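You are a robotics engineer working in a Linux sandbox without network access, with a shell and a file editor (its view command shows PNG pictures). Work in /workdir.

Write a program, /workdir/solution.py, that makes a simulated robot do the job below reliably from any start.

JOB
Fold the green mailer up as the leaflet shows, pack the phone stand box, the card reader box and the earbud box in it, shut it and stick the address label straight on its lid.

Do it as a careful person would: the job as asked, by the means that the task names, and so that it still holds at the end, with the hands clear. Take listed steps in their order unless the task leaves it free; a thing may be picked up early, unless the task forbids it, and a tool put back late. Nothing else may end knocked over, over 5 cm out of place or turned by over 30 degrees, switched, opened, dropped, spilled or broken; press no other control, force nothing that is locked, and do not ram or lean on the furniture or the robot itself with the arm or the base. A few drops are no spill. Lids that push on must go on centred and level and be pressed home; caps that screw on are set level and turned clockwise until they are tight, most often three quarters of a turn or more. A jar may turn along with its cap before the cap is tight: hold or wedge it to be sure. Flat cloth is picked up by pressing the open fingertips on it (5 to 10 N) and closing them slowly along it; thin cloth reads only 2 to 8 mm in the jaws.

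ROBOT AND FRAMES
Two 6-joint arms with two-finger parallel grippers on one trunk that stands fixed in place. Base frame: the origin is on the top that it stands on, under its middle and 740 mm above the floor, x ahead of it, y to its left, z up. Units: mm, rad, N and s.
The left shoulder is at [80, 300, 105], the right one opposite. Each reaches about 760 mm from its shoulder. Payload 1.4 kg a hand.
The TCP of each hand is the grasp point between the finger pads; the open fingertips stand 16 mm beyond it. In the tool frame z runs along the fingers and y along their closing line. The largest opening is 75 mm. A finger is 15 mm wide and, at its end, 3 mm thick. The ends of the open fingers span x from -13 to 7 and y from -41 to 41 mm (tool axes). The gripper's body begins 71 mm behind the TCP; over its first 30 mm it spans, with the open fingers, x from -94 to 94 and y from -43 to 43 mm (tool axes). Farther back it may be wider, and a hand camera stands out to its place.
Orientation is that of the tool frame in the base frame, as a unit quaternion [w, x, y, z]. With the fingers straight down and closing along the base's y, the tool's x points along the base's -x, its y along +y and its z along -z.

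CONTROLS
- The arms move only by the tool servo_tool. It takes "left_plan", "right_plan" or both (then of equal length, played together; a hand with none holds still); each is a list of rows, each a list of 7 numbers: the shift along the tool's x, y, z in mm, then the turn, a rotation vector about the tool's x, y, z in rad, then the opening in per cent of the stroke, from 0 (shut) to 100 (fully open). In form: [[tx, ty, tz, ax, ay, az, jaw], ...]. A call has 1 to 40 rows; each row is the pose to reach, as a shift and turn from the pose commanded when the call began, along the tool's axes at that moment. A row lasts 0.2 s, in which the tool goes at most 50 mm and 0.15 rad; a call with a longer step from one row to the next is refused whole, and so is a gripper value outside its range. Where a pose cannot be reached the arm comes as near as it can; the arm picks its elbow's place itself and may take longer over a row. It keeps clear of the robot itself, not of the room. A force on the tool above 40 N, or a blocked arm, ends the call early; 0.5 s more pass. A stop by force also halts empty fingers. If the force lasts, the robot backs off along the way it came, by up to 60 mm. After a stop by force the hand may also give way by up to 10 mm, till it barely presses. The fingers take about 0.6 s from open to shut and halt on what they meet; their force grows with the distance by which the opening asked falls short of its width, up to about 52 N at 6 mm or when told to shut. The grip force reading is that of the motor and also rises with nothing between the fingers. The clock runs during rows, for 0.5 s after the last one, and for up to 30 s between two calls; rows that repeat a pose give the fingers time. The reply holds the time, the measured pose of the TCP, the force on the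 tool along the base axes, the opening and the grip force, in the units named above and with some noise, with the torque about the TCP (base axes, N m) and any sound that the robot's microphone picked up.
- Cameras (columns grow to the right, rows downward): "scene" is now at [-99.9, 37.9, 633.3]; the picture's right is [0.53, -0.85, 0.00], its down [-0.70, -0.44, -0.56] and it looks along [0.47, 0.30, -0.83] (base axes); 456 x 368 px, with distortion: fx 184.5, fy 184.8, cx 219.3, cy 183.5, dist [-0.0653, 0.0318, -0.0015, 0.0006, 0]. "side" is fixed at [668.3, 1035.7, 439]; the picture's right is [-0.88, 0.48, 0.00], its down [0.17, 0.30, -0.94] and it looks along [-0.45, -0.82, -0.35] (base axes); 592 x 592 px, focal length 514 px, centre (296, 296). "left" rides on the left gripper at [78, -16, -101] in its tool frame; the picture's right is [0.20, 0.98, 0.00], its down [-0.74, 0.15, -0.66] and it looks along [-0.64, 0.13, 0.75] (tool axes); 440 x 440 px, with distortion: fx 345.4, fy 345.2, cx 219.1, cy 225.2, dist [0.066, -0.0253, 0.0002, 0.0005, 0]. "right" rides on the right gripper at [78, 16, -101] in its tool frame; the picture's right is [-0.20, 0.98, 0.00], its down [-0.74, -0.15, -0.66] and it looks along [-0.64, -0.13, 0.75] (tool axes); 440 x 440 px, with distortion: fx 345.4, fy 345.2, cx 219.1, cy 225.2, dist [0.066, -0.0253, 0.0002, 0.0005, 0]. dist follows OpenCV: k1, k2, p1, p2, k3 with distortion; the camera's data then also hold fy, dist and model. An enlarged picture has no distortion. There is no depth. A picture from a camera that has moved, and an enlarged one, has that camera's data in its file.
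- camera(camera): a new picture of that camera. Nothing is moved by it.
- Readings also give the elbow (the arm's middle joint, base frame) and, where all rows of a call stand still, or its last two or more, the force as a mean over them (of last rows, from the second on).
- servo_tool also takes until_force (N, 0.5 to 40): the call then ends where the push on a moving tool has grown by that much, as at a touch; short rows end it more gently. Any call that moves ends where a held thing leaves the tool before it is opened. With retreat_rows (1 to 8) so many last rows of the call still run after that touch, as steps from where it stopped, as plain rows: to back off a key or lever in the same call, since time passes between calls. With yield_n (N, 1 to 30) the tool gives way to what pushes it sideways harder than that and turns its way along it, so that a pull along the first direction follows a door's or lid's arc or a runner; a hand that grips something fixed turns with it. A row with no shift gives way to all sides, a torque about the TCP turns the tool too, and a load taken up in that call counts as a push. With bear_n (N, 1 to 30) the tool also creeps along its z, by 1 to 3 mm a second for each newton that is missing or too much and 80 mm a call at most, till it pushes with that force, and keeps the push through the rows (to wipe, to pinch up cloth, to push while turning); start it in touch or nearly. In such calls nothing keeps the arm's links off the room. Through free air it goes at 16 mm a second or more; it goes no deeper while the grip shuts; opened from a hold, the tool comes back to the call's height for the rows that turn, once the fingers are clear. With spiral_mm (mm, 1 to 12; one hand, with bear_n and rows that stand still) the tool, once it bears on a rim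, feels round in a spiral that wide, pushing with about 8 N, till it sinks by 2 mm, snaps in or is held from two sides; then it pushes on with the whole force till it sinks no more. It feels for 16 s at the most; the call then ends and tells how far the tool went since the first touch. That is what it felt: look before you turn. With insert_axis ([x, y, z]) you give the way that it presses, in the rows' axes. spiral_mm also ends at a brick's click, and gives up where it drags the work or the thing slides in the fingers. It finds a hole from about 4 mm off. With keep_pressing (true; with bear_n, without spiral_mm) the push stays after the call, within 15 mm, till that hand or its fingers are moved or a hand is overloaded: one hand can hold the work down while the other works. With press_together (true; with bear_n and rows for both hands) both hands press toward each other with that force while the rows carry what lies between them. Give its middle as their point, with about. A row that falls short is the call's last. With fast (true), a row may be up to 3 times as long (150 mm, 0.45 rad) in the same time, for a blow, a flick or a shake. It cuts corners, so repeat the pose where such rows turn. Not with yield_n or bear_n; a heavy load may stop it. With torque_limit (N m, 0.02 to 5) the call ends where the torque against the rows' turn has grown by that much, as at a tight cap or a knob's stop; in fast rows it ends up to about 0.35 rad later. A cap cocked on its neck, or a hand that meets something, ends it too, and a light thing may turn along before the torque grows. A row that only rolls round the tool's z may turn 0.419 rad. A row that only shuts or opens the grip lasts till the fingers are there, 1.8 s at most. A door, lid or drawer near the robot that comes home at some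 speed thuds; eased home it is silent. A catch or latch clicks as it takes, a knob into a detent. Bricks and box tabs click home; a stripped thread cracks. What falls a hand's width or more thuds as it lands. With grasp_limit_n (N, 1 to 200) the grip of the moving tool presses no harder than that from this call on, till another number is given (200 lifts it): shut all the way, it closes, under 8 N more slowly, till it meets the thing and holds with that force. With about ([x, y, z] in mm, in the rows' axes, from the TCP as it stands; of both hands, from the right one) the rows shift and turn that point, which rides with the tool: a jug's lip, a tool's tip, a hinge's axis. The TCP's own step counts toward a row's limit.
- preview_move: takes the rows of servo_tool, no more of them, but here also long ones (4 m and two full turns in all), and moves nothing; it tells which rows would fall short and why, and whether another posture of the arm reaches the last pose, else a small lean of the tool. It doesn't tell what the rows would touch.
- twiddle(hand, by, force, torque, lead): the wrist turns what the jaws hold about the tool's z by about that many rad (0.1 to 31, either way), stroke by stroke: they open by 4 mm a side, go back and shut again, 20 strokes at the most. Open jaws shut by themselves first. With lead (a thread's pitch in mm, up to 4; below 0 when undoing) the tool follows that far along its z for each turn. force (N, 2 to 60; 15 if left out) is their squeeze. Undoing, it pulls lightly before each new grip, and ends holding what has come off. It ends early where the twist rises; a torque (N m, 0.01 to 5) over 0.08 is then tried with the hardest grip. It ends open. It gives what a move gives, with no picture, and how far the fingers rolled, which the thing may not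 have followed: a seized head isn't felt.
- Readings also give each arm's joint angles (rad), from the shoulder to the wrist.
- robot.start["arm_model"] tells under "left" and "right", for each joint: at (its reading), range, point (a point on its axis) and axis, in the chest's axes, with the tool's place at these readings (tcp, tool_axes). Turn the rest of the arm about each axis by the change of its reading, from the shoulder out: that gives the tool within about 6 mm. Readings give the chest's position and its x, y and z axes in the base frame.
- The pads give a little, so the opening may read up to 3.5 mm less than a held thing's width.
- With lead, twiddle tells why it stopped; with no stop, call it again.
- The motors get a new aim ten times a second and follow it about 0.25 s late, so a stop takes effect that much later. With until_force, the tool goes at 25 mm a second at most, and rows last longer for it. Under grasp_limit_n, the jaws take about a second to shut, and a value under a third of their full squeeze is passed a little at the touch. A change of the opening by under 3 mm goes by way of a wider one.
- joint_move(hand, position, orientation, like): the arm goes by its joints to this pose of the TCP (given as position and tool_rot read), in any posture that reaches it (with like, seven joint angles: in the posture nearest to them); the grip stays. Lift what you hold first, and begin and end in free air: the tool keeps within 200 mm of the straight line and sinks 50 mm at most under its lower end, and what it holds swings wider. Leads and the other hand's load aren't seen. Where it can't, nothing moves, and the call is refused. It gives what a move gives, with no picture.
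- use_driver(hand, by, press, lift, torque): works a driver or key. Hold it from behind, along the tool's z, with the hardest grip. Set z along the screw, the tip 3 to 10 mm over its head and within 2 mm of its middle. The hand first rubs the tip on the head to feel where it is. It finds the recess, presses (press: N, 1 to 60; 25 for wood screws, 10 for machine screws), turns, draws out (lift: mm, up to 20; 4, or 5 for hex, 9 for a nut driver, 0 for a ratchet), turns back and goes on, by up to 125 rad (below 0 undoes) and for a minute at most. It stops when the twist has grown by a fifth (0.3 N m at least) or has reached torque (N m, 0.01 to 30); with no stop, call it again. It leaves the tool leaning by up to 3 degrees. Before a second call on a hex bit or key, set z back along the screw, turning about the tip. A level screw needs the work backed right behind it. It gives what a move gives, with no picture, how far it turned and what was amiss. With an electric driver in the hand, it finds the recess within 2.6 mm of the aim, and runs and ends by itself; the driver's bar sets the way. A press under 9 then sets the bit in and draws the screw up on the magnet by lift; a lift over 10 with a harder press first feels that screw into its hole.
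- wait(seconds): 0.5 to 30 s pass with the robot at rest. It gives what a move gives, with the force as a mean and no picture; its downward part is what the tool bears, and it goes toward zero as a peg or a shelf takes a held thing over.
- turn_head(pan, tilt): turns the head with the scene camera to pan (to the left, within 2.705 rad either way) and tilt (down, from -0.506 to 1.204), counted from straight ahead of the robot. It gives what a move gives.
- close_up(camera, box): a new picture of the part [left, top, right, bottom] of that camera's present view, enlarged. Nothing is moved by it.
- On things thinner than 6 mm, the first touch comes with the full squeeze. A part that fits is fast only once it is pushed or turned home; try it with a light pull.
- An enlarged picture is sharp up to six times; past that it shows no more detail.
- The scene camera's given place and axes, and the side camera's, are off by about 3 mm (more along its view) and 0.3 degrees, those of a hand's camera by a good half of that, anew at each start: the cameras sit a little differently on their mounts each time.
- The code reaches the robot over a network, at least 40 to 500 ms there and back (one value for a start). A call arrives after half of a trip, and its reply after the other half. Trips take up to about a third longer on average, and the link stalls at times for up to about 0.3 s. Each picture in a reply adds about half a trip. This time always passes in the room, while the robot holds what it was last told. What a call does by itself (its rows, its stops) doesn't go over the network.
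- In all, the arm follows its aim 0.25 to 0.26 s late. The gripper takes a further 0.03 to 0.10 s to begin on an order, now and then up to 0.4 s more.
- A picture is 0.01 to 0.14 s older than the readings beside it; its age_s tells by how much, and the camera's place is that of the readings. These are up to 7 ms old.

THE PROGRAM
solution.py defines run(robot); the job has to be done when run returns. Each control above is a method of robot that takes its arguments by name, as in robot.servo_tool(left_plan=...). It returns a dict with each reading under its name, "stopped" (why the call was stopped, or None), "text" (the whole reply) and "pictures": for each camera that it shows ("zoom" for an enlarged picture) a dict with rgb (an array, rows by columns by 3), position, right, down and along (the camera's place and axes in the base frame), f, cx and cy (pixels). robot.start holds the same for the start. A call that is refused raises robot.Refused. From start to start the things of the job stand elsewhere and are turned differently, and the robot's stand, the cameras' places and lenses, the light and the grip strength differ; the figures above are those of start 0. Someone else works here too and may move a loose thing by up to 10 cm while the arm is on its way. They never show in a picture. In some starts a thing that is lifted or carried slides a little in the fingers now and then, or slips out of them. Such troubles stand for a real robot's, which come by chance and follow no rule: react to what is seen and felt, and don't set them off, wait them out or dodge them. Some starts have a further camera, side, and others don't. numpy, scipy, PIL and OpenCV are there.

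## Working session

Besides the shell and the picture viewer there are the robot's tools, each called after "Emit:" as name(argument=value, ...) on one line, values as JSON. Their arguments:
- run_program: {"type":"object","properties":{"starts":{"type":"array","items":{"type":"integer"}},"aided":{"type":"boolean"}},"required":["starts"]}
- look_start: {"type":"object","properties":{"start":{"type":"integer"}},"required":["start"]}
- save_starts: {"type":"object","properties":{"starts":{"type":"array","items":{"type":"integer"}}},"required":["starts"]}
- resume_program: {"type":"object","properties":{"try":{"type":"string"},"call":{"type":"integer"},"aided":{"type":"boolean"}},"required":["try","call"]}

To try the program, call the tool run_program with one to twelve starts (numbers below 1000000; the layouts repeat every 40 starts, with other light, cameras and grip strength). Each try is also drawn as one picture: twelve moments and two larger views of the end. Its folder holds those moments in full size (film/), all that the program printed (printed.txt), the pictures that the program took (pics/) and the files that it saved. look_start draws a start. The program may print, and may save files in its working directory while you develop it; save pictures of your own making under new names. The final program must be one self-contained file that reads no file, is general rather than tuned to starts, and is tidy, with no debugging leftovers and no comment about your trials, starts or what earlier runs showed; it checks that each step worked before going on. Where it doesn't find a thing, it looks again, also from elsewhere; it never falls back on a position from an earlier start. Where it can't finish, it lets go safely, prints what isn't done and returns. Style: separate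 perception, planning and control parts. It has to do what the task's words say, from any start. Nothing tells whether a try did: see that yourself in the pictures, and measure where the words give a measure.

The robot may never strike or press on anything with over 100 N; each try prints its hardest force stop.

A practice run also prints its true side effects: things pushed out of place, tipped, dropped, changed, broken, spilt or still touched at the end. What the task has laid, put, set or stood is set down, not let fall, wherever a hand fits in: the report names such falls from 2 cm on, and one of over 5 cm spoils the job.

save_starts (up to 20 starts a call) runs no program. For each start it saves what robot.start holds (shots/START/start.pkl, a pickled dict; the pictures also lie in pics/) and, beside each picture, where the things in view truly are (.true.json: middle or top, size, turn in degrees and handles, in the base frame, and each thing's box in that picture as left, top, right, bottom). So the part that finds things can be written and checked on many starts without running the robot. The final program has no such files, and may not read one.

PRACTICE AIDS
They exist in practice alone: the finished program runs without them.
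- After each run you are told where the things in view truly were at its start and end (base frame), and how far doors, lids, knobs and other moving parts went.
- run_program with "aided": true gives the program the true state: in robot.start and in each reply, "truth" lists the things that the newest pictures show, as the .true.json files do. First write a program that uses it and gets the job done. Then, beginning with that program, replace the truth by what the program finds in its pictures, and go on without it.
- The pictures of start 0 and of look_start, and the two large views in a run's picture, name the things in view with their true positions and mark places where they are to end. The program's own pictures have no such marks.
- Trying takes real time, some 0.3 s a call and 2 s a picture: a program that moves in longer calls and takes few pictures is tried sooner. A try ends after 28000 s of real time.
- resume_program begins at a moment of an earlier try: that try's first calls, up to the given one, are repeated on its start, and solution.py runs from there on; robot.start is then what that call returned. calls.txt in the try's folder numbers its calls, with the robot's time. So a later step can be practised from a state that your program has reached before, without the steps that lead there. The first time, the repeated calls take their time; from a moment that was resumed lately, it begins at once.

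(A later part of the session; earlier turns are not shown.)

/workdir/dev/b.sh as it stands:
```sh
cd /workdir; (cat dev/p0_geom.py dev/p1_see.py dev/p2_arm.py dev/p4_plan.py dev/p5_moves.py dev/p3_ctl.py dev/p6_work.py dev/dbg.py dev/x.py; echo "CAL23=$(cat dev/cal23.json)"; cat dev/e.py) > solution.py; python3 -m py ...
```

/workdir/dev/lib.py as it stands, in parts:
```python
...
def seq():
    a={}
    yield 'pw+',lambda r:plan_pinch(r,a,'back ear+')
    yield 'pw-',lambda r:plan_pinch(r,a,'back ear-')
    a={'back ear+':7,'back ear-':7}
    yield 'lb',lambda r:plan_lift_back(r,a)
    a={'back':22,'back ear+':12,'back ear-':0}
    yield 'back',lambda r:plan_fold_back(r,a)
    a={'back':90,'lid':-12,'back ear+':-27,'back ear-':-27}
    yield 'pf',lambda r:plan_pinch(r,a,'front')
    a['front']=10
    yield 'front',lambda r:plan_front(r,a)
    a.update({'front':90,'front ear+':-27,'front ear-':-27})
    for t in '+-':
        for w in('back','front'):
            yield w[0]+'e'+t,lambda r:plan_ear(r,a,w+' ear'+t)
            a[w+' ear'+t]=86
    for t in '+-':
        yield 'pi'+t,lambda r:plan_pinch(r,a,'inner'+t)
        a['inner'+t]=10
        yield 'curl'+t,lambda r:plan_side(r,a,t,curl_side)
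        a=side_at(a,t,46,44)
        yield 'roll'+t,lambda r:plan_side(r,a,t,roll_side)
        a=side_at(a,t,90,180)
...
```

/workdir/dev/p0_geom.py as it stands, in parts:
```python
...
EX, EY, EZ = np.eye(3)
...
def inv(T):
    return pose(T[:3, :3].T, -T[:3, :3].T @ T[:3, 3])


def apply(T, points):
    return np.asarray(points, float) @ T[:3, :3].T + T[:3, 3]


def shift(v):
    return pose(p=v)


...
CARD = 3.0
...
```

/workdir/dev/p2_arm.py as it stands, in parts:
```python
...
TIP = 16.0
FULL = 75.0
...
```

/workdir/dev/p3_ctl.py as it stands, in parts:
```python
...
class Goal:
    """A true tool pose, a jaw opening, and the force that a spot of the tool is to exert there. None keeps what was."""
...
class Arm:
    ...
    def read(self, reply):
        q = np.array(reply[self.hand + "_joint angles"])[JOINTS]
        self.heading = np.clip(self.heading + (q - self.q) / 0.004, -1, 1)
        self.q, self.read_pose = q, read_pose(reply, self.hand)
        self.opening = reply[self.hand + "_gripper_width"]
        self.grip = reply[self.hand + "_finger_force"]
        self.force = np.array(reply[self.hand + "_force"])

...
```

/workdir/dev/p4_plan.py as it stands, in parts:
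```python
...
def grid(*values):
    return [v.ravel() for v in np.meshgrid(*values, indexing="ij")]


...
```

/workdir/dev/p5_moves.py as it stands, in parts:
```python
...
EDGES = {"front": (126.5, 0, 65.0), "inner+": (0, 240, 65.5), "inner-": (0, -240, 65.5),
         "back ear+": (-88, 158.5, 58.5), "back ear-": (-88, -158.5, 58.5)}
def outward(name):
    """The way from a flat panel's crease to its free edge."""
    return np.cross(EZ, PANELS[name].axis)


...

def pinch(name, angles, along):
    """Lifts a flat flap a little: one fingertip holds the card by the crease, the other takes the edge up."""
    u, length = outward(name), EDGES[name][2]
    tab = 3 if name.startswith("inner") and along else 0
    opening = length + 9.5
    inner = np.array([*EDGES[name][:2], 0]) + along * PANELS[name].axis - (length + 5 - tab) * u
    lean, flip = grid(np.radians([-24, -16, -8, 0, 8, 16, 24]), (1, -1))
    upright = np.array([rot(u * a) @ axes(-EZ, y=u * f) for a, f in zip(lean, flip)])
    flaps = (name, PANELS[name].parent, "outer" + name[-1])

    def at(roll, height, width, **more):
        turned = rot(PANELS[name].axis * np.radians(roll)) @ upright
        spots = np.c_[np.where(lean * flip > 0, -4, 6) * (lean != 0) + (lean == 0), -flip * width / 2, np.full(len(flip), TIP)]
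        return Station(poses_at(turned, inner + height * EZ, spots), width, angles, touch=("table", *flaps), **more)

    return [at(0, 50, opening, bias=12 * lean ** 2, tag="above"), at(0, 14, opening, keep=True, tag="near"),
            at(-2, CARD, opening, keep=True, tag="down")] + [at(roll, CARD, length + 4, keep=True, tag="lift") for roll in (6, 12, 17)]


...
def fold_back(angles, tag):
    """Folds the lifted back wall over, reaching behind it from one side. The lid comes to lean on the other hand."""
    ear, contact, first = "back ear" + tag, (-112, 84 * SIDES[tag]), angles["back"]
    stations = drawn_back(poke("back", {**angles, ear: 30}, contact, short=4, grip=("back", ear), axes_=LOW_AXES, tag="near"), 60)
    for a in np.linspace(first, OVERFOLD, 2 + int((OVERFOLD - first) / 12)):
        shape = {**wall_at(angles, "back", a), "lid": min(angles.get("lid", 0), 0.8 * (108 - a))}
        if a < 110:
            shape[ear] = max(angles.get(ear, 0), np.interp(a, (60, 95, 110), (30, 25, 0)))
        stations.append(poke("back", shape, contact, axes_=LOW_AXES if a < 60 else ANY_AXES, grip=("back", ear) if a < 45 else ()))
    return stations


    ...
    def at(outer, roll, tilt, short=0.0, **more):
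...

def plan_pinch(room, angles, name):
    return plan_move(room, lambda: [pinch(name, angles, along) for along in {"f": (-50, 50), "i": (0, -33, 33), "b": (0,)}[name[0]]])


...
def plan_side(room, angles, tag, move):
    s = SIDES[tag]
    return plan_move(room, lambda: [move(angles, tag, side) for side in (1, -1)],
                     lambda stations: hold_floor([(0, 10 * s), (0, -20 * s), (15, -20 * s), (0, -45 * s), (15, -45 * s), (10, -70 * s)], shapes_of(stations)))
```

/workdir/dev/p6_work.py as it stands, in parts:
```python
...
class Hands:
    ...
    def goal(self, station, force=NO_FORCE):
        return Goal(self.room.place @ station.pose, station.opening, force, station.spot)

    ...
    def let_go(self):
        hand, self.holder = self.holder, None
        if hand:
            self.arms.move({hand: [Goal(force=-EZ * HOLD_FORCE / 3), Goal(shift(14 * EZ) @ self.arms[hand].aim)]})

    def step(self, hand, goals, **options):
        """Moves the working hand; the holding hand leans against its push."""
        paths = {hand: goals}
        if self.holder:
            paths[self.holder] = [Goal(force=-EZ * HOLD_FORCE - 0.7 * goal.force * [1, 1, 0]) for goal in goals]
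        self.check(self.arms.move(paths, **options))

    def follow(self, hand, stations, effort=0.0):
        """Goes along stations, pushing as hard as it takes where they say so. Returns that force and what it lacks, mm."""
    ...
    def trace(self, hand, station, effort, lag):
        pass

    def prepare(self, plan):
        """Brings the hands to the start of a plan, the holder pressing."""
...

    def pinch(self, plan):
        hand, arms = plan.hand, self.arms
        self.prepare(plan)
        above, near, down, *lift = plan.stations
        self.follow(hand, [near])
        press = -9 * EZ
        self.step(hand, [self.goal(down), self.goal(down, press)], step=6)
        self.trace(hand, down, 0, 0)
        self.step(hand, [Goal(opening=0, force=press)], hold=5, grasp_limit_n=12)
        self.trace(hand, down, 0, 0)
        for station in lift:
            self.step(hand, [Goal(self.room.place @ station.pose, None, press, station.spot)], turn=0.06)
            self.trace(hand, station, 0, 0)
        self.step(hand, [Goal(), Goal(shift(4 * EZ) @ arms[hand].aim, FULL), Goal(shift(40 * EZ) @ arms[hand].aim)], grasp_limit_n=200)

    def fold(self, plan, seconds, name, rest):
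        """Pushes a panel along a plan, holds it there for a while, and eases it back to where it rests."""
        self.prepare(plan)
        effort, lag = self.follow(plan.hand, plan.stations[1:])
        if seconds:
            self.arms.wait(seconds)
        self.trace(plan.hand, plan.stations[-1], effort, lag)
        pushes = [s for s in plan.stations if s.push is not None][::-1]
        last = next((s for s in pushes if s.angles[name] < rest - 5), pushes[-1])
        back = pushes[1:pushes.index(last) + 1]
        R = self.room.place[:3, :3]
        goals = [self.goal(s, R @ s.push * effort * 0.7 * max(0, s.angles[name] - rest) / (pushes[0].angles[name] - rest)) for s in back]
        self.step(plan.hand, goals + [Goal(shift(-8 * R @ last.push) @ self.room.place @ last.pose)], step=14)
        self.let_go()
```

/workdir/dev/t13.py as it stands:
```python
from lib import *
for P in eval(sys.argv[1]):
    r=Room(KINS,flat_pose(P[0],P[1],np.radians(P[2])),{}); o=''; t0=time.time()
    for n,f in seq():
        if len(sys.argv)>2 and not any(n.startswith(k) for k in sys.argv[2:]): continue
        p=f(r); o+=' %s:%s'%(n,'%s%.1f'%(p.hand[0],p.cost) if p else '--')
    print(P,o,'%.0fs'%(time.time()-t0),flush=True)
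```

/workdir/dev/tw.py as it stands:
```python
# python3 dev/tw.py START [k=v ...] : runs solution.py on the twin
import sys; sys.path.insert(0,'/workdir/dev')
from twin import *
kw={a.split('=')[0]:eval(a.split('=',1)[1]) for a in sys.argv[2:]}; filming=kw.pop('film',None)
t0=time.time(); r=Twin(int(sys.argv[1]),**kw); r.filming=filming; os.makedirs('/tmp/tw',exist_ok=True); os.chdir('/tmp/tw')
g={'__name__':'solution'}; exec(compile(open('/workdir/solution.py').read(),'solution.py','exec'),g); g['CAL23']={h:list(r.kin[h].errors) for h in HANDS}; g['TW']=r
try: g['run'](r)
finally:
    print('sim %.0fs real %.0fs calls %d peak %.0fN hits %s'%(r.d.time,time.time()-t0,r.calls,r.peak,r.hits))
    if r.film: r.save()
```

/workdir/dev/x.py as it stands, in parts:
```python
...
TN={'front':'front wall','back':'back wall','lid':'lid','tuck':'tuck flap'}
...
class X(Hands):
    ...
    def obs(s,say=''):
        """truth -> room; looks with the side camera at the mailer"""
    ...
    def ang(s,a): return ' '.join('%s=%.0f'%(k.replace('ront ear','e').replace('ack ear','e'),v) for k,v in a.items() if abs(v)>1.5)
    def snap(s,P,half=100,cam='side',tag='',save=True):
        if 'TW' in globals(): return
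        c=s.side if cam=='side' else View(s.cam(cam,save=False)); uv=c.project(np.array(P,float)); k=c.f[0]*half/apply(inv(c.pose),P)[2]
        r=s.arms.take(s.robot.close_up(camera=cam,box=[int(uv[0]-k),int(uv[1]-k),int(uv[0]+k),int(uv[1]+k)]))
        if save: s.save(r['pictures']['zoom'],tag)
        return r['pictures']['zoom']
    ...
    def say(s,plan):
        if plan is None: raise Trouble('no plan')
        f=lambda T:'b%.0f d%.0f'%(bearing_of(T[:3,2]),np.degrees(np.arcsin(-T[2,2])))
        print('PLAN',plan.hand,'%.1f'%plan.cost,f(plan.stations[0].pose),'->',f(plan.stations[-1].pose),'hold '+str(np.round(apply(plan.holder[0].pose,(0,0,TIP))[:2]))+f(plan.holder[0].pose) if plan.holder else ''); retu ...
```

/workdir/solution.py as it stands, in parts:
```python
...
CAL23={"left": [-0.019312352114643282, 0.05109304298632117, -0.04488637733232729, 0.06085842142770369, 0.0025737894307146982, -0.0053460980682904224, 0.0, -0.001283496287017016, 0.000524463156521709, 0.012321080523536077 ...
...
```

```bash
cd /workdir/dev; export MALLOC_TRIM_THRESHOLD_=1000000000 MALLOC_MMAP_THRESHOLD_=1000000000; sed -i "s/a={'back':22,'back ear+':12,'back ear-':0}/a={'back':25,'back ear+':12,'back ear-':12}/" lib.py; python3 t13.py "[(x,y,0) for x in (250,290,330) for y in (0,50,100,150)]" > /tmp/a.txt & python3 t13.py "[(x,y,25) for x in (250,290,330) for y in (-50,0,70,140)]" > /tmp/b.txt; wait; cat /tmp/a.txt /tmp/b.txt | sed 's/ pw+:[^ ]* pw-:[^ ]*//'
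```

```text
(250, 0, 0)  lb:r2.0 back:-- pf:l0.1 front:r1.8 be+:l1.2 fe+:l1.3 be-:r1.2 fe-:r1.3 pi+:l0.2 curl+:l0.9 roll+:-- pi-:r0.2 curl-:r0.9 roll-:-- 26s
(250, 50, 0)  lb:r1.8 back:-- pf:l0.1 front:r1.6 be+:l1.3 fe+:l1.3 be-:r1.1 fe-:r1.3 pi+:l0.2 curl+:l1.2 roll+:-- pi-:r0.2 curl-:r0.8 roll-:-- 19s
(250, 100, 0)  lb:r1.8 back:-- pf:l0.1 front:r1.6 be+:-- fe+:l1.3 be-:r1.2 fe-:r1.4 pi+:l0.2 curl+:l1.1 roll+:-- pi-:r0.2 curl-:r0.8 roll-:-- 15s
(250, 150, 0)  lb:-- back:-- pf:l0.1 front:r1.8 be+:-- fe+:l1.3 be-:r1.2 fe-:r1.3 pi+:l0.2 curl+:l1.0 roll+:-- pi-:r0.2 curl-:r0.8 roll-:-- 14s
(290, 0, 0)  lb:-- back:-- pf:l0.2 front:r2.1 be+:l1.1 fe+:l1.4 be-:r1.1 fe-:r1.4 pi+:l0.2 curl+:l0.8 roll+:-- pi-:r0.2 curl-:r0.8 roll-:-- 17s
(290, 50, 0)  lb:r2.0 back:-- pf:l0.1 front:r2.1 be+:l1.1 fe+:l1.4 be-:r1.1 fe-:r1.4 pi+:l0.2 curl+:l0.9 roll+:-- pi-:r0.2 curl-:r0.8 roll-:-- 16s
(290, 100, 0)  lb:r1.8 back:r2.6 pf:l0.1 front:r2.0 be+:l1.1 fe+:l1.3 be-:r1.1 fe-:r1.4 pi+:l0.2 curl+:l1.0 roll+:-- pi-:r0.2 curl-:r0.8 roll-:-- 15s
(290, 150, 0)  lb:r2.3 back:r2.8 pf:l0.1 front:r2.2 be+:l1.1 fe+:l1.4 be-:r1.1 fe-:r1.5 pi+:l0.2 curl+:l1.2 roll+:-- pi-:l0.2 curl-:r0.8 roll-:-- 14s
(330, 0, 0)  lb:l1.6 back:-- pf:l0.2 front:-- be+:l1.1 fe+:l1.5 be-:r1.1 fe-:r1.5 pi+:l0.2 curl+:l0.8 roll+:-- pi-:r0.2 curl-:r0.8 roll-:-- 12s
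(330, 50, 0)  lb:r1.6 back:r2.6 pf:l0.2 front:-- be+:l1.1 fe+:l1.5 be-:r1.1 fe-:r1.6 pi+:l0.2 curl+:l0.7 roll+:-- pi-:r0.2 curl-:r0.8 roll-:-- 15s
(330, 100, 0)  lb:r1.4 back:r2.1 pf:l0.1 front:-- be+:l1.0 fe+:l1.4 be-:r1.1 fe-:r1.7 pi+:l0.2 curl+:l0.9 roll+:-- pi-:r0.2 curl-:r0.8 roll-:-- 14s
(330, 150, 0)  lb:r1.2 back:r2.0 pf:l0.1 front:-- be+:l1.0 fe+:l1.6 be-:r1.0 fe-:r1.7 pi+:l0.2 curl+:l0.8 roll+:-- pi-:r0.2 curl-:r0.8 roll-:-- 16s
(250, -50, 25)  lb:l1.8 back:-- pf:r0.1 front:l1.1 be+:-- fe+:l1.3 be-:r0.9 fe-:r1.6 pi+:l0.2 curl+:l1.0 roll+:-- pi-:r0.2 curl-:r0.8 roll-:-- 24s
(250, 0, 25)  lb:r1.4 back:-- pf:l0.1 front:l1.2 be+:l1.6 fe+:l1.2 be-:r1.0 fe-:r1.6 pi+:l0.2 curl+:-- roll+:-- pi-:r0.2 curl-:r1.0 roll-:-- 17s
(250, 70, 25)  lb:r1.1 back:r2.1 pf:l0.1 front:l1.3 be+:-- fe+:l1.2 be-:r1.0 fe-:r1.8 pi+:l0.2 curl+:-- roll+:-- pi-:r0.2 curl-:r0.7 roll-:-- 16s
(250, 140, 25)  lb:r1.1 back:r2.0 pf:l0.1 front:l1.6 be+:-- fe+:l1.1 be-:r1.0 fe-:r1.9 pi+:l1.0 curl+:-- roll+:-- pi-:r0.2 curl-:r1.1 roll-:-- 15s
(290, -50, 25)  lb:r1.1 back:-- pf:r0.2 front:l1.2 be+:l1.8 fe+:l1.2 be-:r0.9 fe-:r1.7 pi+:l0.2 curl+:l0.8 roll+:-- pi-:r0.2 curl-:r0.8 roll-:-- 15s
(290, 0, 25)  lb:r1.1 back:-- pf:l0.1 front:l1.3 be+:l1.4 fe+:l1.2 be-:r1.0 fe-:r1.7 pi+:l0.2 curl+:l1.0 roll+:-- pi-:r0.2 curl-:r0.9 roll-:-- 16s
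(290, 70, 25)  lb:r1.1 back:r2.0 pf:l0.1 front:l1.4 be+:l1.6 fe+:l1.2 be-:r1.0 fe-:r2.1 pi+:l0.2 curl+:l1.4 roll+:-- pi-:r0.2 curl-:r0.7 roll-:-- 16s
(290, 140, 25)  lb:r1.1 back:r2.0 pf:l0.1 front:l1.7 be+:-- fe+:l1.2 be-:r0.9 fe-:-- pi+:l0.2 curl+:l1.6 roll+:-- pi-:r0.2 curl-:r0.7 roll-:-- 12s
(330, -50, 25)  lb:r1.1 back:-- pf:r0.2 front:l1.3 be+:l1.2 fe+:l1.2 be-:r0.9 fe-:r1.8 pi+:l0.2 curl+:l0.8 roll+:-- pi-:r0.2 curl-:r1.0 roll-:-- 15s
(330, 0, 25)  lb:r1.1 back:-- pf:l0.2 front:l1.4 be+:l1.3 fe+:l1.3 be-:r1.0 fe-:-- pi+:l0.2 curl+:l0.8 roll+:-- pi-:r0.2 curl-:r0.8 roll-:-- 16s
(330, 70, 25)  lb:r1.1 back:r2.1 pf:l0.1 front:l1.5 be+:l1.3 fe+:l1.2 be-:r1.0 fe-:-- pi+:l0.2 curl+:l1.1 roll+:-- pi-:r0.2 curl-:r1.0 roll-:-- 16s
(330, 140, 25)  lb:r1.1 back:r1.9 pf:l0.1 front:l1.8 be+:l1.5 fe+:l1.3 be-:r0.9 fe-:-- pi+:l0.2 curl+:l1.0 roll+:-- pi-:r0.2 curl-:r0.7 roll-:-- 15s
```

```bash
cd /workdir; python3 dev/lay.py 0 4 5 13 16 26 34 39 11 33 37 6 2>&1 | tail -3; ls -la m.png
```

```text
-rw-r--r-- 1 agent agent 1988037 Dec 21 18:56 m.png
```

View /workdir/m.png

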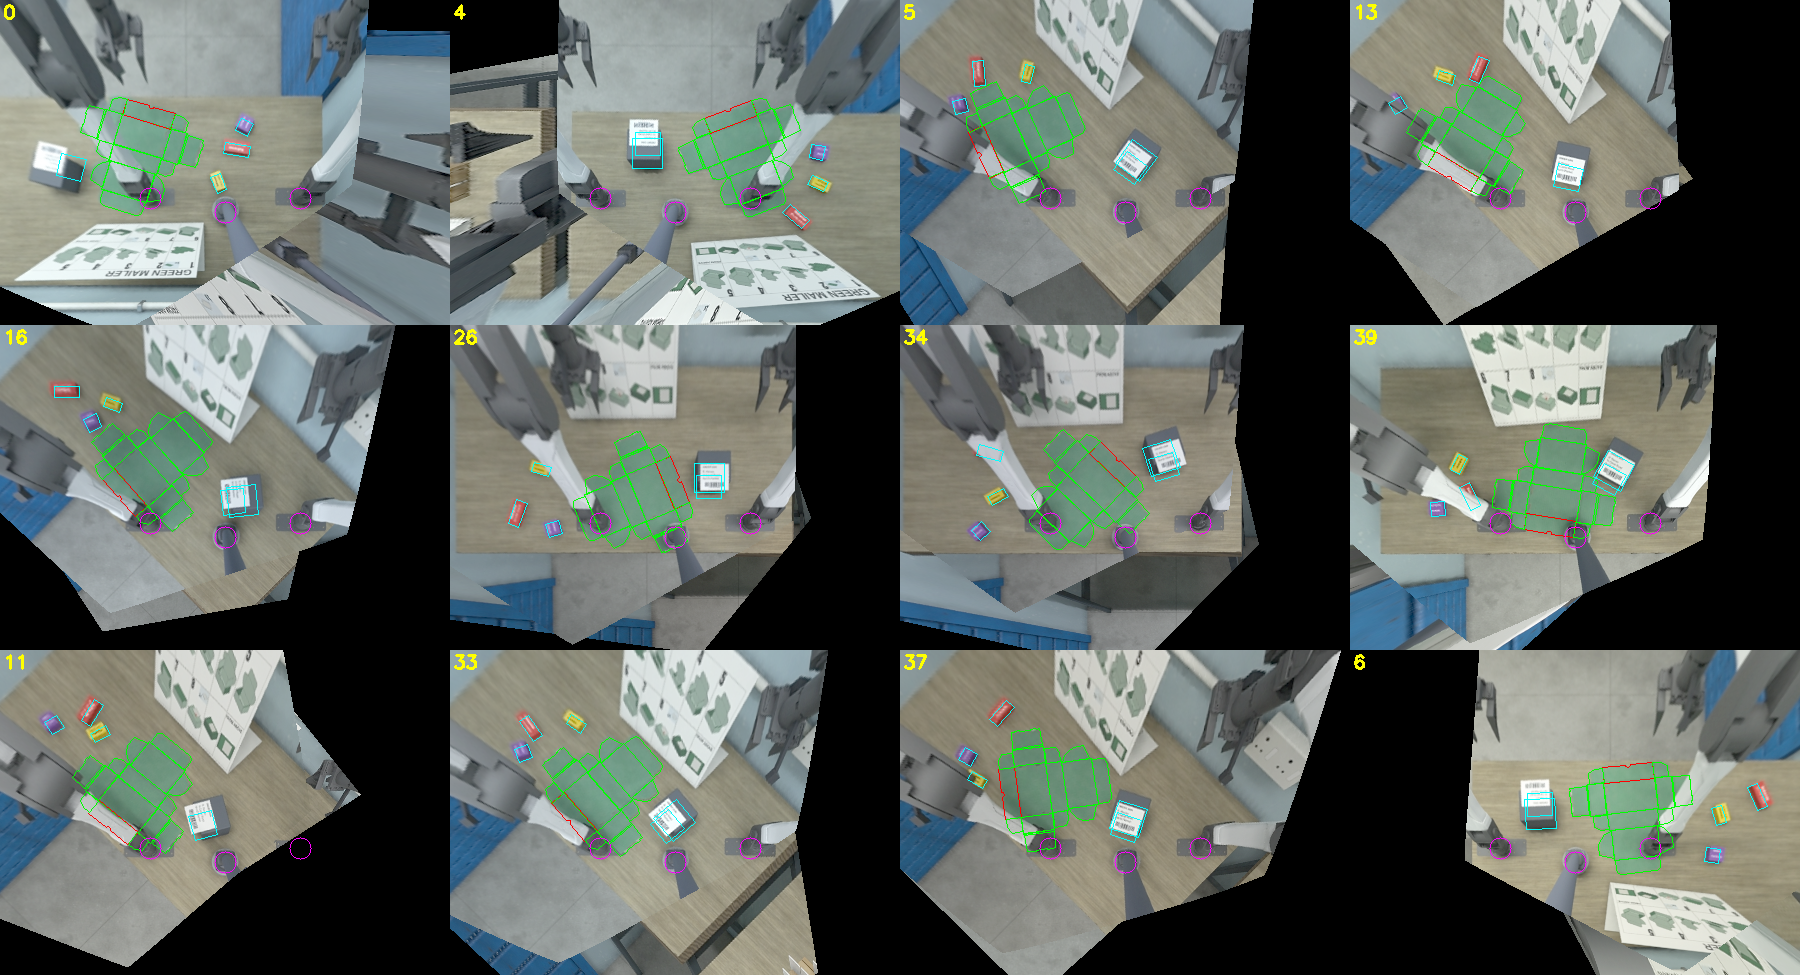

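```bash
cd /workdir
cd dev; export MALLOC_TRIM_THRESHOLD_=1000000000 MALLOC_MMAP_THRESHOLD_=1000000000; DBG=1 python3 t13.py "[(290,70,10)]" roll | cut -c1-250
```

```text
   left actor at 0: J6:27(0)
   left actor at 11/12 (2 left: (0,74,180)(0,82,180)): lid:2(-8)
   right actor at 0: reach:27(0)
   right actor at 0: reach:27(0)
   left actor at 0: reach:27(0)
   left actor at 0: reach:27(0)
   right actor at 11/12 (5 left: (0,74,180)(0,66,180)(0,74,180)): lid:5(-3)
   right actor at 0: J6:27(0)
(290, 70, 10)  roll+:-- roll-:-- 1s
```

```bash
cd /workdir/dev; export MALLOC_TRIM_THRESHOLD_=1000000000 MALLOC_MMAP_THRESHOLD_=1000000000; sed -i "s/'lid':-12/'lid':int(os.environ.get('LID',-12))/" lib.py; for l in -12 -22 -32; do echo lid $l; LID=$l python3 t13.py "[(290,70,10),(290,0,0),(290,70,25),(250,0,0)]" roll; done; python3 - <<'E'
s=open('p5_moves.py').read()
s=s.replace('0.8 * (108 - a))','97 - a)')
open('p5_moves.py','w').write(s)
E
DBG=1 python3 t13.py "[(290,70,25),(300,110,10)]" back | grep -v "actor at" | cut -c1-200
```

```text
lid -12
(290, 70, 10)  roll+:-- roll-:-- 1s
(290, 0, 0)  roll+:-- roll-:-- 1s
(290, 70, 25)  roll+:-- roll-:-- 1s
(250, 0, 0)  roll+:-- roll-:-- 1s
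lid -22
(290, 70, 10)  roll+:l1.3 roll-:r1.3 9s
(290, 0, 0)  roll+:l1.2 roll-:r1.2 3s
(290, 70, 25)  roll+:-- roll-:r1.5 3s
(250, 0, 0)  roll+:l1.2 roll-:r1.2 3s
lid -32
(290, 70, 10)  roll+:l1.0 roll-:r0.9 6s
(290, 0, 0)  roll+:l0.9 roll-:r0.9 3s
(290, 70, 25)  roll+:-- roll-:r1.0 3s
(250, 0, 0)  roll+:l0.9 roll-:r0.9 3s
   right actor ok 1.8 (57,42,-144)->(18,38,-162)
   left holder ok 0.3 (-164,64,108)->(-164,64,108)
(290, 70, 25)  back:r2.0 8s
   right actor ok 1.9 (57,42,-144)->(18,38,-162)
   left holder ok 0.4 (-164,64,108)->(-164,64,108)
(300, 110, 10)  back:r2.1 3s
```

```bash
cd /workdir/dev; cat > e.py <<'E'
def run(robot):
    c=X(robot,CAL23,23); c.obs()
    for t in '+':
        c.pinch(c.say(plan_pinch(c.room,c.angles,'inner'+t))); c.obs()
        c.fold(c.say(plan_side(c.room,c.angles,t,curl_side)),8,'outer'+t,46); c.obs()
        p=c.say(plan_side(c.room,c.angles,t,roll_side)); c.prepare(p); c.follow(p.hand,p.stations[1:]); c.let_go(); c.obs()
E
sh b.sh; cd ..; export MALLOC_TRIM_THRESHOLD_=1000000000 MALLOC_MMAP_THRESHOLD_=1000000000; python3 dev/tw.py 23 film='(10,25,220)' 2>&1 | tail -60 | cut -c1-170
```

```text
OBS  t=0 [259.  95.] -4.0 
PLAN left 0.1 b0 d90 -> b90 d73 
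  near [ 34 210  14] e [0 0 0] f0.0 w75 M[0 0] y0 t0  
  down [ 34 210   2] e [0 0 0] f0.0 w75 M[0 0] y-0 t0  
  down [ 35 210   1] e [1 0 0] f0.0 w63 M[0 3] y0 t0  
  lift [ 35 210   7] e [1 3 0] f0.0 w62 M[0 2] y-0 t0 inner+=8 
  lift [ 35 210  11] e [1 4 1] f0.0 w58 M[-1  2] y-0 t0 inner+=13 
  lift [ 35 210  15] e [1 4 2] f0.0 w56 M[-1  1] y-0 t0 top+=3 inner+=16 
OBS  t=10 [256.3  88.6] -4.7 top+=3 inner+=2
PLAN left 0.8 b-69 d38 -> b-72 d38 hold [  1. -21.]b72 d77
  near [  0 254   7] e [0 0 0] f0.0 w75 M[0 0] y0 t0  
  down [  0 250   2] e [0 0 0] f0.0 w75 M[0 0] y0 t0  
  under [  0 230   2] e [0 1 0] f0.0 w75 M[0 0] y0 t0  
   [  1 223  27] e [ 1  1 -1] f0.0 w75 M[0 0] y-0 t0 outer+=9 top+=8 inner+=8 
   [  0 211  56] e [0 0 0] f0.6 w75 M[0 0] y-0 t0 outer+=19 top+=11 inner+=10 
   [  1 194  79] e [1 0 0] f0.6 w75 M[0 0] y-0 t0 outer+=31 top+=13 inner+=12 
   [  1 171  97] e [1 0 0] f0.6 w75 M[0 0] y-0 t0 outer+=41 top+=18 inner+=16 
   [  1 144 108] e [1 0 0] f0.6 w75 M[0 0] y-0 t0 outer+=52 top+=24 inner+=19 
   [  1 117 110] e [1 1 0] f0.6 w75 M[0 0] y-0 t0 outer+=62 top+=29 inner+=23 
   [  1  90 106] e [1 1 0] f0.6 w75 M[0 0] y-0 t0 outer+=72 top+=34 inner+=28 
   [ 1 67 95] e [1 0 0] f0.6 w75 M[ 0 -1] y-0 t0 outer+=83 top+=39 inner+=32 
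   [ 2 67 95] e [2 0 0] f0.6 w75 M[ 0 -1] y-0 t0 outer+=82 top+=40 inner+=33 
OBS  t=43 [256.2  88.1] -4.7 outer+=43 top+=18 inner+=14
PLAN left 0.4 b-71 d33 -> b0 d74 hold [ -1. -19.]b65 d64
   [  0 170  96] e [0 0 0] f0.0 w42 M[0 0] y-0 t0 top+=18 inner+=14 
   [  1 124 108] e [1 0 0] f0.0 w58 M[0 0] y-0 t0 outer+=60 top+=28 inner+=21 
   [ 1 79 97] e [1 0 1] f0.0 w67 M[0 0] y-0 t0 outer+=77 top+=40 inner+=32 
   [ 1 52 70] e [ 1 -1  2] f0.0 w69 M[0 0] y-0 t0 outer+=92 top+=53 inner+=41 
   [ 1 54 52] e [1 0 1] f1.4 w58 M[0 0] y-0 t0 outer+=92 top+=65 inner+=51 
   [ 1 60 39] e [1 0 1] f1.4 w46 M[0 0] y-0 t0 outer+=88 top+=74 inner+=59 
   [ 1 71 29] e [1 1 0] f1.4 w35 M[0 0] y-0 t0 outer+=83 top+=80 inner+=70 
   [ 1 82 23] e [1 1 1] f1.4 w23 M[0 0] y-0 t0 outer+=87 top+=81 inner+=83 
  squeeze [ 1 92 21] e [ 1 -1  2] f1.4 w11 M[0 0] y-0 t0 outer+=90 top+=80 inner+=98 
  open [ 1 94 20] e [1 1 1] f0.0 w26 M[0 0] y-0 t0 outer+=82 top+=81 inner+=88 
  off [ 6 93 41] e [-6  0 -2] f0.0 w26 M[1 0] y-0 t0 outer+=83 top+=73 inner+=84 
OBS  t=66 [257.3  87.3] -5.3 outer+=83 top+=73 inner+=84
sim 66s real 36s calls 39 peak 27N hits {}
```

```bash
cd /workdir/dev; python3 - <<'E'
s=open('p6_work.py').read()
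s=s.replace("self.step(hand, [Goal(), Goal(shift(4 * EZ) @ arms[hand].aim, FULL), Goal(shift(40 * EZ) @ arms[hand].aim)], grasp_limit_n=200)",
"""eased, aim = min(arms[hand].opening + 4, FULL), arms[hand].aim
        self.step(hand, [Goal(opening=eased), Goal(shift(8 * EZ) @ aim), Goal(shift(40 * EZ) @ aim, FULL)], step=12, grasp_limit_n=200)""")
open('p6_work.py','w').write(s)
E
cat > e.py <<'E'
def run(robot):
    c=X(robot,CAL23,23); c.obs()
    for t in '+':
        c.pinch(c.say(plan_pinch(c.room,c.angles,'inner'+t))); c.obs()
        c.fold(c.say(plan_side(c.room,c.angles,t,curl_side)),8,'outer'+t,46); c.obs()
        p=c.say(plan_side(c.room,c.angles,t,roll_side)); c.prepare(p)
        for k in (slice(1,5),slice(5,8),slice(8,10),slice(10,12)):
            c.follow(p.hand,p.stations[k]); c.snap(apply(c.room.place,(0,90,40)),80)
        c.let_go(); c.obs()
E
sh b.sh
```

```text
(no output)
```

Emit:
run_program(starts=[23], aided=true)

```text
start 23: the program crashed; ended at 65 s after 34 calls; force stops 0; side effects: none; picture: runs/031_start23/film.png
truly, at the start (base frame, mm): green mailer middle [259.0, 95.0, 2.0], turned 86.0 degrees; phone stand box middle [284.0, -264.0, 9.0], turned 64.0 degrees; green mailer inside top [255.0, 95.0, 3.0], turned 86.0 degrees; card reader box middle [3.0, -109.0, 9.0], turned 95.0 degrees; earbud box middle [328.0, -152.0, 10.0], turned -24.0 degrees; address label middle [266.0, 519.0, 75.0], turned 106.0 degrees; green mailer right front ear middle [360.0, 216.0, 2.0], turned to -0.0 degrees (shut 90.0, open 0.0); green mailer right inner wall middle [272.0, 301.0, 2.0], turned to 0.0 degrees (shut 90.0, open 0.0); green mailer right wall top middle [270.0, 266.0, 2.0], turned to 0.0 degrees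 (shut 90.0, open 0.0); green mailer right outer wall middle [268.0, 230.0, 2.0], turned to 0.0 degrees (shut 90.0, open 0.0); green mailer front wall middle [352.0, 89.0, 2.0], turned to 0.0 degrees (shut 90.0, open 0.0); green mailer right back ear middle [175.0, 228.0, 2.0], turned to 0.0 degrees (shut 90.0, open 0.0); green mailer left inner wall middle [246.0, -112.0, 2.0], turned to 0.0 degrees (shut 90.0, open 0.0); label feeder middle [230.0, 509.0, 38.0], turned 106.0 degrees; green mailer left front ear middle [343.0, -38.0, 2.0], turned to -0.0 degrees (shut 90.0, open 0.0); green mailer left wall top middle [248.0, -77.0, 2.0], turned to 0.0 degrees (shut 90.0, open 0.0)
truly, at the end (base frame, mm): green mailer middle [255.0, 85.0, 2.0], turned 85.0 degrees; phone stand box middle [284.0, -264.0, 9.0], turned 64.0 degrees; green mailer inside top [251.0, 86.0, 3.0], turned 85.0 degrees; card reader box middle [3.0, -109.0, 9.0], turned 95.0 degrees; earbud box middle [328.0, -152.0, 10.0], turned -24.0 degrees; address label middle [266.0, 519.0, 75.0], turned 106.0 degrees; green mailer back wall middle [161.0, 93.0, 2.0], turned to 0.0 degrees (shut 90.0, open 0.0); green mailer front wall middle [348.0, 77.0, 2.0], turned to 0.1 degrees (shut 90.0, open 0.0); green mailer left outer wall middle [243.0, -50.0, 2.0], turned to 0.1 degrees (shut 90.0, open 0.0); green mailer right wall top middle [270.0, 257.0, 2.0], turned to 0.2 degrees (shut 90.0, open 0.0); green mailer right outer wall middle [266.0, 221.0, 2.0], turned to 0.0 degrees (shut 90.0, open 0.0); green mailer right inner wall middle [273.0, 292.0, 2.0], turned to 0.3 degrees (shut 90.0, open 0.0); green mailer left back ear middle [151.0, -34.0, 2.0], turned to 0.0 degrees (shut 90.0,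 open 0.0); green mailer left front ear middle [336.0, -50.0, 2.0], turned to 0.0 degrees (shut 90.0, open 0.0); green mailer left wall top middle [240.0, -86.0, 2.0], turned to -0.0 degrees (shut 90.0, open 0.0); green mailer right front ear middle [358.0, 204.0, 2.0], turned to 0.0 degrees (shut 90.0, open 0.0)
truly, parts that move: green mailer right front ear turns from 90 (shut) to 0 (open) degrees: -0 at the start, -0 to -0 on the way, 0 at the end; green mailer right inner wall turns from 90 (shut) to 0 (open) degrees: 0 at the start, -0.3 to 14.8 on the way, 0.3 at the end; green mailer right wall top turns from 90 (shut) to 0 (open) degrees: 0 at the start, -0.4 to 4.9 on the way, 0.2 at the end; green mailer right outer wall turns from 90 (shut) to 0 (open) degrees: 0 at the start, -0.1 to 0 on the way, 0 at the end; green mailer front wall turns from 90 (shut) to 0 (open) degrees: 0 at the start, 0 to 0.1 on the way, 0.1 at the end; green mailer right back ear turns from 90 (shut) to 0 (open) degrees: 0 at the start, 0 to 0 on the way, 0 at the end; green mailer left inner wall turns from 90 (shut) to 0 (open) degrees: 0 at the start, 0 to 0 on the way, -0 at the end; green mailer left front ear turns from 90 (shut) to 0 (open) degrees: -0 at the start, -0 to -0 on the way, 0 at the end
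OBS  t=0 [258.8  95.2] -4.0 
PLAN left 0.1 b0 d90 -> b90 d73 
  near [ 36 210  13] e [ 2  0 -1] f0.0 w75 M[0 0] y-0 t0  
  down [ 31 208   2] e [-3 -2  0] f0.0 w75 M[0 0] y-0 t0  
  down [ 31 211   2] e [-3  1  0] f0.0 w55 M[-1 -5] y-0 t0  
  lift [ 33 209   8] e [-1  2  1] f0.0 w55 M[-3 -6] y-1 t0 inner+=8 
  lift [ 33 208  12] e [-1  2  1] f0.0 w53 M[-3 -7] y-1 t0 top+=3 inner+=12 
  lift [ 33 207  15] e [-1  1  2] f0.0 w53 M[-3 -7] y-1 t0 top+=5 inner+=15 
OBS  t=0 [254.4  86.1] -4.7 
PLAN left 0.7 b-76 d38 -> b-72 d38 hold [  1. -21.]b72 d77
  near [  0 254   6] e [ 0  0 -1] f0.0 w75 M[0 0] y-0 t0  
  down [ -2 250   2] e [-2  0  0] f0.0 w75 M[0 0] y-0 t0  
  under [ -3 244   0] e [-3 15 -3] f0.0 w75 M[0 0] y-0 t0  
   [ -1 225  26] e [-1  3 -2] f0.0 w75 M[ 1 -1] y-0 t0  
   [ -2 211  57] e [-2 -1  1] f1.6 w75 M[ 1 -1] y-0 t0  
   [ -1 194  80] e [-1  0  0] f1.1 w75 M[ 1 -1] y-0 t0  
   [  0 171  97] e [0 0 0] f1.1 w75 M[ 1 -1] y-0 t0  
   [ -1 145 108] e [-1  1  0] f1.1 w75 M[ 1 -1] y-0 t0  
   [ -2 116 111] e [-2  1  1] f1.1 w75 M[ 1 -1] y-0 t0  
   [ -3  90 106] e [-3  0  0] f1.1 w75 M[ 1 -1] y-0 t0  
   [-3 67 94] e [-3  0 -1] f1.1 w75 M[ 1 -1] y-0 t0  
   [-1 67 93] e [-1  0 -1] f1.1 w75 M[ 1 -1] y-0 t0  
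OBS  t=0 [254.8  85.2] -5.0 
Traceback (most recent call last):
  File "solution.py", line 1423, in run
    p=c.say(plan_side(c.room,c.angles,t,roll_side)); c.prepare(p)
  File "solution.py", line 1414, in say
    if plan is None: raise Trouble('no plan')
                     ^^^^^^^^^^^^^^^^^^^^^^^^
<run_path>.Trouble: no plan
```

```bash
cd /workdir/dev; python3 - <<'E'
s=open('p5_moves.py').read()
s=s.replace("def pinch(name, angles, along):","def pinch(name, angles, along, most):")
s=s.replace('''    lean, flip = grid(np.radians([-24, -16, -8, 0, 8, 16, 24]), (1, -1))''','''    lean, flip = grid(np.radians(np.arange(-32, 33, 8)), (1, -1))''')
s=s.replace('''    return [at(0, 50, opening, bias=12 * lean ** 2, tag="above"), at(0, 14, opening, keep=True, tag="near"),
            at(-2, CARD, opening, keep=True, tag="down")] + [at(roll, CARD, length + 4, keep=True, tag="lift") for roll in (6, 12, 17)]''','''    return [at(0, 50, opening, bias=12 * lean ** 2 + (45 - most) * 1.5, tag="above"), at(0, 14, opening, keep=True, tag="near"),
            at(-2, CARD, opening, keep=True, tag="down")] + [at(roll, CARD, length + 4, keep=True, tag="lift") for roll in np.linspace(-2, most, 6)[1:]]''')
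s=s.replace('''def plan_pinch(room, angles, name):''','''def plan_pinch(room, angles, name, mosts=(45, 36, 27, 18)):''')
s=s.replace('''[pinch(name, angles, along) for along in''','''[pinch(name, angles, along, most) for most in mosts for along in''')
open('p5_moves.py','w').write(s)
s=open('p6_work.py').read()
a=s.index("    def pinch(self, plan):"); b=s.index("    def fold(self")
s=s[:a]+'''    def pinch(self, plan, press=16.0, squeeze=7.0):
        hand, arms = plan.hand, self.arms
        self.prepare(plan)
        above, near, down, *lift = plan.stations
        self.follow(hand, [near])
        press = -press * EZ
        self.step(hand, [self.goal(down), self.goal(down, press / 2), self.goal(down, press)], step=6)
        self.trace(hand, down, 0, 0)
        self.step(hand, [Goal(opening=0, force=press, spot=down.spot)], hold=5, grasp_limit_n=squeeze)
        self.trace(hand, down, 0, 0)
        for station in lift + lift[-2:0:-1]:
            self.step(hand, [Goal(self.room.place @ station.pose, None, press, station.spot)], turn=0.06)
            self.trace(hand, station, 0, 0)
        eased, aim = min(arms[hand].opening + 4, FULL), arms[hand].aim
        self.step(hand, [Goal(opening=eased), Goal(shift(8 * EZ) @ aim), Goal(shift(40 * EZ) @ aim, FULL)], step=12, grasp_limit_n=200)

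'''+s[b:]
open('p6_work.py','w').write(s)
s=open('p5_moves.py').read()
s=s.replace('''width, angles, touch=("table", *flaps), **more)''','''width, angles, touch=("table", *flaps), **more)

    def marked(stations):
        return stations''',0)
open('p5_moves.py','w').write(s)
E
cat > e.py <<'E'
def run(robot):
    c=X(robot,CAL23,23); c.obs()
    for n,m in (('inner+',18),('inner+',27),('inner+',36),('back ear-',27),('back ear-',45)):
        p=plan_pinch(c.room,c.angles,n,(m,)); print(n,m)
        if p is None: continue
        c.say(p)
        for st in p.stations: st.spot=apply(inv(p.stations[2].pose),min(apply(p.stations[2].pose,[(1,-35,TIP),(1,35,TIP)]),key=lambda v:v@outward(n)))
        c.snap(apply(c.room.place,(*EDGES[n][:2],0)),80,save=False); c.pinch(p); print(c.ang({k:c.arms.tr[t]['now'] for k,t in TN.items() if t in c.arms.last})); c.obs()
E
sh b.sh; cd ..; export MALLOC_TRIM_THRESHOLD_=1000000000 MALLOC_MMAP_THRESHOLD_=1000000000; python3 dev/tw.py 23 2>&1 | grep -v "^  " | cut -c1-170
```

```text
OBS  t=0 [259.  95.] -4.0 
inner+ 18
PLAN left 5.2 b0 d90 -> b90 d72 

OBS  t=16 [258.6  93.9] -4.4 
inner+ 27
PLAN left 3.6 b0 d90 -> b90 d63 
top+=-2 inner+=2
OBS  t=31 [257.7  92.5] -4.9 top+=-2 inner+=2
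inner+ 36
PLAN left 1.9 b0 d90 -> b90 d54 
inner+=10
OBS  t=47 [259.1  97. ] -4.8 inner+=10
back ear- 27
PLAN left 3.6 b0 d90 -> b-90 d63 
inner+=10 be-=2
OBS  t=65 [260.1 103.5] -4.6 inner+=10 be-=2
back ear- 45
PLAN left 0.3 b0 d90 -> b-90 d45 
inner+=10 be-=12
OBS  t=81 [261.1 107.4] -4.6 inner+=10 be-=12
sim 81s real 16s calls 65 peak 24N hits {}
```

```bash
cd /workdir/dev; python3 - <<'E'
s=open('p6_work.py').read()
s=s.replace('''        press = -press * EZ
        self.step(hand, [self.goal(down), self.goal(down, press / 2), self.goal(down, press)], step=6)''','''        press = -press * EZ
        for station in plan.stations:
            station.spot = min(((1, y, TIP) for y in (-35, 35)), key=lambda spot: apply(lift[-1].pose, spot)[2])
        self.step(hand, [self.goal(down), self.goal(down, press / 2), self.goal(down, press)], step=6)''')
open('p6_work.py','w').write(s)
E
sed -i '/for st in p.stations/d' e.py; sh b.sh
```

```text
(no output)
```

Emit:
run_program(starts=[23], aided=true)

```text
start 23: the program ran to its end; ended at 125 s after 91 calls; force stops 0; side effects: none; picture: runs/032_start23/film.png
truly, at the start (base frame, mm): green mailer middle [259.0, 95.0, 2.0], turned 86.0 degrees; phone stand box middle [284.0, -264.0, 9.0], turned 64.0 degrees; green mailer inside top [255.0, 95.0, 3.0], turned 86.0 degrees; card reader box middle [3.0, -109.0, 9.0], turned 95.0 degrees; earbud box middle [328.0, -152.0, 10.0], turned -24.0 degrees; address label middle [266.0, 519.0, 75.0], turned 106.0 degrees; green mailer right front ear middle [360.0, 216.0, 2.0], turned to -0.0 degrees (shut 90.0, open 0.0); green mailer right inner wall middle [272.0, 301.0, 2.0], turned to 0.0 degrees (shut 90.0, open 0.0); green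 mailer right wall top middle [270.0, 266.0, 2.0], turned to 0.0 degrees (shut 90.0, open 0.0); green mailer right outer wall middle [268.0, 230.0, 2.0], turned to 0.0 degrees (shut 90.0, open 0.0); green mailer front wall middle [352.0, 89.0, 2.0], turned to 0.0 degrees (shut 90.0, open 0.0); green mailer right back ear middle [175.0, 228.0, 2.0], turned to 0.0 degrees (shut 90.0, open 0.0); green mailer left inner wall middle [246.0, -112.0, 2.0], turned to 0.0 degrees (shut 90.0, open 0.0); label feeder middle [230.0, 509.0, 38.0], turned 106.0 degrees; green mailer left front ear middle [343.0, -38.0, 2.0], turned to -0.0 degrees (shut 90.0, open 0.0); green mailer left wall top middle [248.0, -77.0, 2.0], turned to 0.0 degrees (shut 90.0, open 0.0)
truly, at the end (base frame, mm): green mailer middle [256.0, 102.0, 2.0], turned 84.0 degrees; phone stand box middle [284.0, -264.0, 9.0], turned 64.0 degrees; green mailer inside top [252.0, 103.0, 3.0], turned 84.0 degrees; card reader box middle [3.0, -109.0, 9.0], turned 95.0 degrees; earbud box middle [328.0, -152.0, 10.0], turned -24.0 degrees; address label middle [266.0, 519.0, 75.0], turned 106.0 degrees; green mailer left back ear middle [150.0, -14.0, 2.0], turned to -0.0 degrees (shut 90.0, open 0.0); green mailer left outer wall middle [241.0, -33.0, 2.0], turned to 0.0 degrees (shut 90.0, open 0.0); green mailer left wall top middle [237.0, -68.0, 2.0], turned to -0.0 degrees (shut 90.0, open 0.0); green mailer left lid wing middle [57.0, 8.0, 2.0], turned to 0.1 degrees (shut 90.0, open 0.0); green mailer back wall middle [163.0, 113.0, 2.0], turned to -0.0 degrees (shut 90.0, open 0.0); green mailer left inner wall middle [233.0, -103.0, 2.0], turned to -0.0 degrees (shut 90.0, open 0.0); green mailer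 lid middle [71.0, 123.0, 2.0], turned to 0.0 degrees (shut 90.0, open 0.0); green mailer left front ear middle [334.0, -35.0, 2.0], turned to 0.0 degrees (shut 90.0, open 0.0); green mailer front wall middle [349.0, 92.0, 2.0], turned to 0.1 degrees (shut 90.0, open 0.0); green mailer tuck flap middle [-17.0, 133.0, 2.0], turned to 0.0 degrees (shut 90.0, open 0.0)
truly, parts that move: green mailer right front ear turns from 90 (shut) to 0 (open) degrees: -0 at the start, -0 to -0 on the way, 0 at the end; green mailer right inner wall turns from 90 (shut) to 0 (open) degrees: 0 at the start, -0.4 to 21.4 on the way, 6 at the end; green mailer right wall top turns from 90 (shut) to 0 (open) degrees: 0 at the start, -0.8 to 8.9 on the way, -0.8 at the end; green mailer right outer wall turns from 90 (shut) to 0 (open) degrees: 0 at the start, -0.1 to 0.1 on the way, 0.1 at the end; green mailer front wall turns from 90 (shut) to 0 (open) degrees: 0 at the start, 0 to 0.1 on the way, 0.1 at the end; green mailer right back ear turns from 90 (shut) to 0 (open) degrees: 0 at the start, 0 to 0.1 on the way, 0.1 at the end; green mailer left inner wall turns from 90 (shut) to 0 (open) degrees: 0 at the start, 0 to 0 on the way, -0 at the end; green mailer left front ear turns from 90 (shut) to 0 (open) degrees: -0 at the start, -0 to -0 on the way, 0 at the end
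 0] y1 t0 top+=6 inner+=19 
  lift [ 32 175   3] e [-1  3  1] f0.0 w66 M[0 0] y1 t0 top+=3 inner+=17 
  lift [ 31 175   3] e [-2  3  0] f0.0 w66 M[0 0] y1 t0 inner+=13 
inner+=6
OBS  t=0 [259.3  95.1] -3.7 inner+=6
inner+ 36
PLAN left 2.0 b0 d90 -> b90 d54 
  near [ 35 209  13] e [ 1 -1 -1] f0.0 w73 M[0 0] y-0 t0  
  down [ 32 176   2] e [-1  1 -1] f0.0 w73 M[0 0] y-0 t0  
  down [ 31 176   2] e [-2  1 -1] f0.0 w72 M[0 0] y-0 t0  
  lift [ 33 174   3] e [0 2 0] f0.0 w71 M[0 0] y-0 t0 top+=3 inner+=10 
  lift [ 33 174   3] e [0 2 0] f0.0 w70 M[0 0] y-0 t0 top+=7 inner+=14 
  lift [ 33 173   3] e [0 1 0] f0.0 w68 M[ 0 -1] y-0 t0 top+=8 inner+=20 
  lift [ 35 171   1] e [ 2 -1 -2] f0.0 w55 M[-1 -2] y-0 t0  
  lift [ 38 164  -4] e [ 5 -9 -7] f0.0 w36 M[ 0 -1] y-0 t0  
  lift [ 39 165  -3] e [ 6 -7 -5] f0.0 w16 M[ 0 -1] y-0 t0  
  lift [ 36 168  -2] e [ 3 -4 -4] f0.0 w1 M[ 0 -1] y-0 t0  
  lift [ 35 171  -1] e [ 2 -1 -4] f0.0 w1 M[ 0 -1] y-0 t0  
inner+=6
OBS  t=0 [258.6  94.1] -3.6 inner+=6
back ear- 27
PLAN left 3.6 b0 d90 -> b-90 d63 
  near [ -86 -131   13] e [ 1 -2 -1] f0.0 w68 M[0 0] y-0 t0  
  down [-85 -95   5] e [ 3 -1  2] f0.0 w68 M[0 0] y-0 t0  
  down [ -85 -102    4] e [ 3 -8  1] f0.0 w42 M[0 1] y-0 t0  
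  lift [-86 -95   2] e [ 2 -4 -1] f0.0 w20 M[0 1] y-0 t0  
  lift [-87 -88   0] e [ 1  3 -3] f0.0 w0 M[ 0 -3] y-0 t0  
  lift [-87 -85  -3] e [ 1  6 -5] f0.0 w0 M[ 0 -2] y-0 t0  
  lift [-88 -82  -5] e [ 0 10 -7] f0.0 w0 M[-1  1] y-1 t0  
  lift [-89 -78  -7] e [-1 14 -8] f0.0 w0 M[-2  3] y-1 t0  
  lift [-86 -82  -5] e [ 2 10 -7] f0.0 w0 M[-2  3] y-1 t0  
  lift [-86 -83  -3] e [ 2  8 -5] f0.0 w0 M[-2  2] y-1 t0  
  lift [-86 -83   0] e [ 2  8 -2] f0.0 w0 M[-2  2] y-1 t0  

OBS  t=0 [257.3  96.6] -5.2 inner+=6
back ear- 45
PLAN left 0.3 b0 d90 -> b-90 d45 
  near [ -84 -131   13] e [ 3 -2 -1] f0.0 w68 M[0 0] y0 t0  
  down [-87 -95   5] e [ 1 -1  2] f0.0 w68 M[0 0] y0 t0  
  down [ -87 -102    3] e [ 1 -8  0] f0.0 w45 M[0 0] y0 t0  
  lift [-88 -95   2] e [ 0 -4 -1] f0.0 w30 M[0 0] y0 t0  
  lift [-89 -86  -2] e [-1  5 -4] f0.0 w0 M[-1 -3] y0 t0  
  lift [-92 -77  -6] e [-4 14 -7] f0.0 w0 M[-1  1] y-1 t0  
  lift [-95 -73 -11] e [ -7  19 -12] f0.0 w0 M[-2  4] y-1 t0  
  lift [-96 -73 -15] e [ -8  19 -15] f0.0 w0 M[-2  7] y-1 t0  
  lift [-91 -76 -11] e [ -3  16 -12] f0.0 w0 M[-2  7] y-1 t0  
  lift [-90 -77  -6] e [-2 14 -8] f0.0 w0 M[-2  7] y-1 t0  
  lift [-88 -83  -3] e [ 0  8 -5] f0.0 w0 M[-2  5] y-1 t0  

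OBS  t=0 [256.  102.4] -6.1 inner+=6
```

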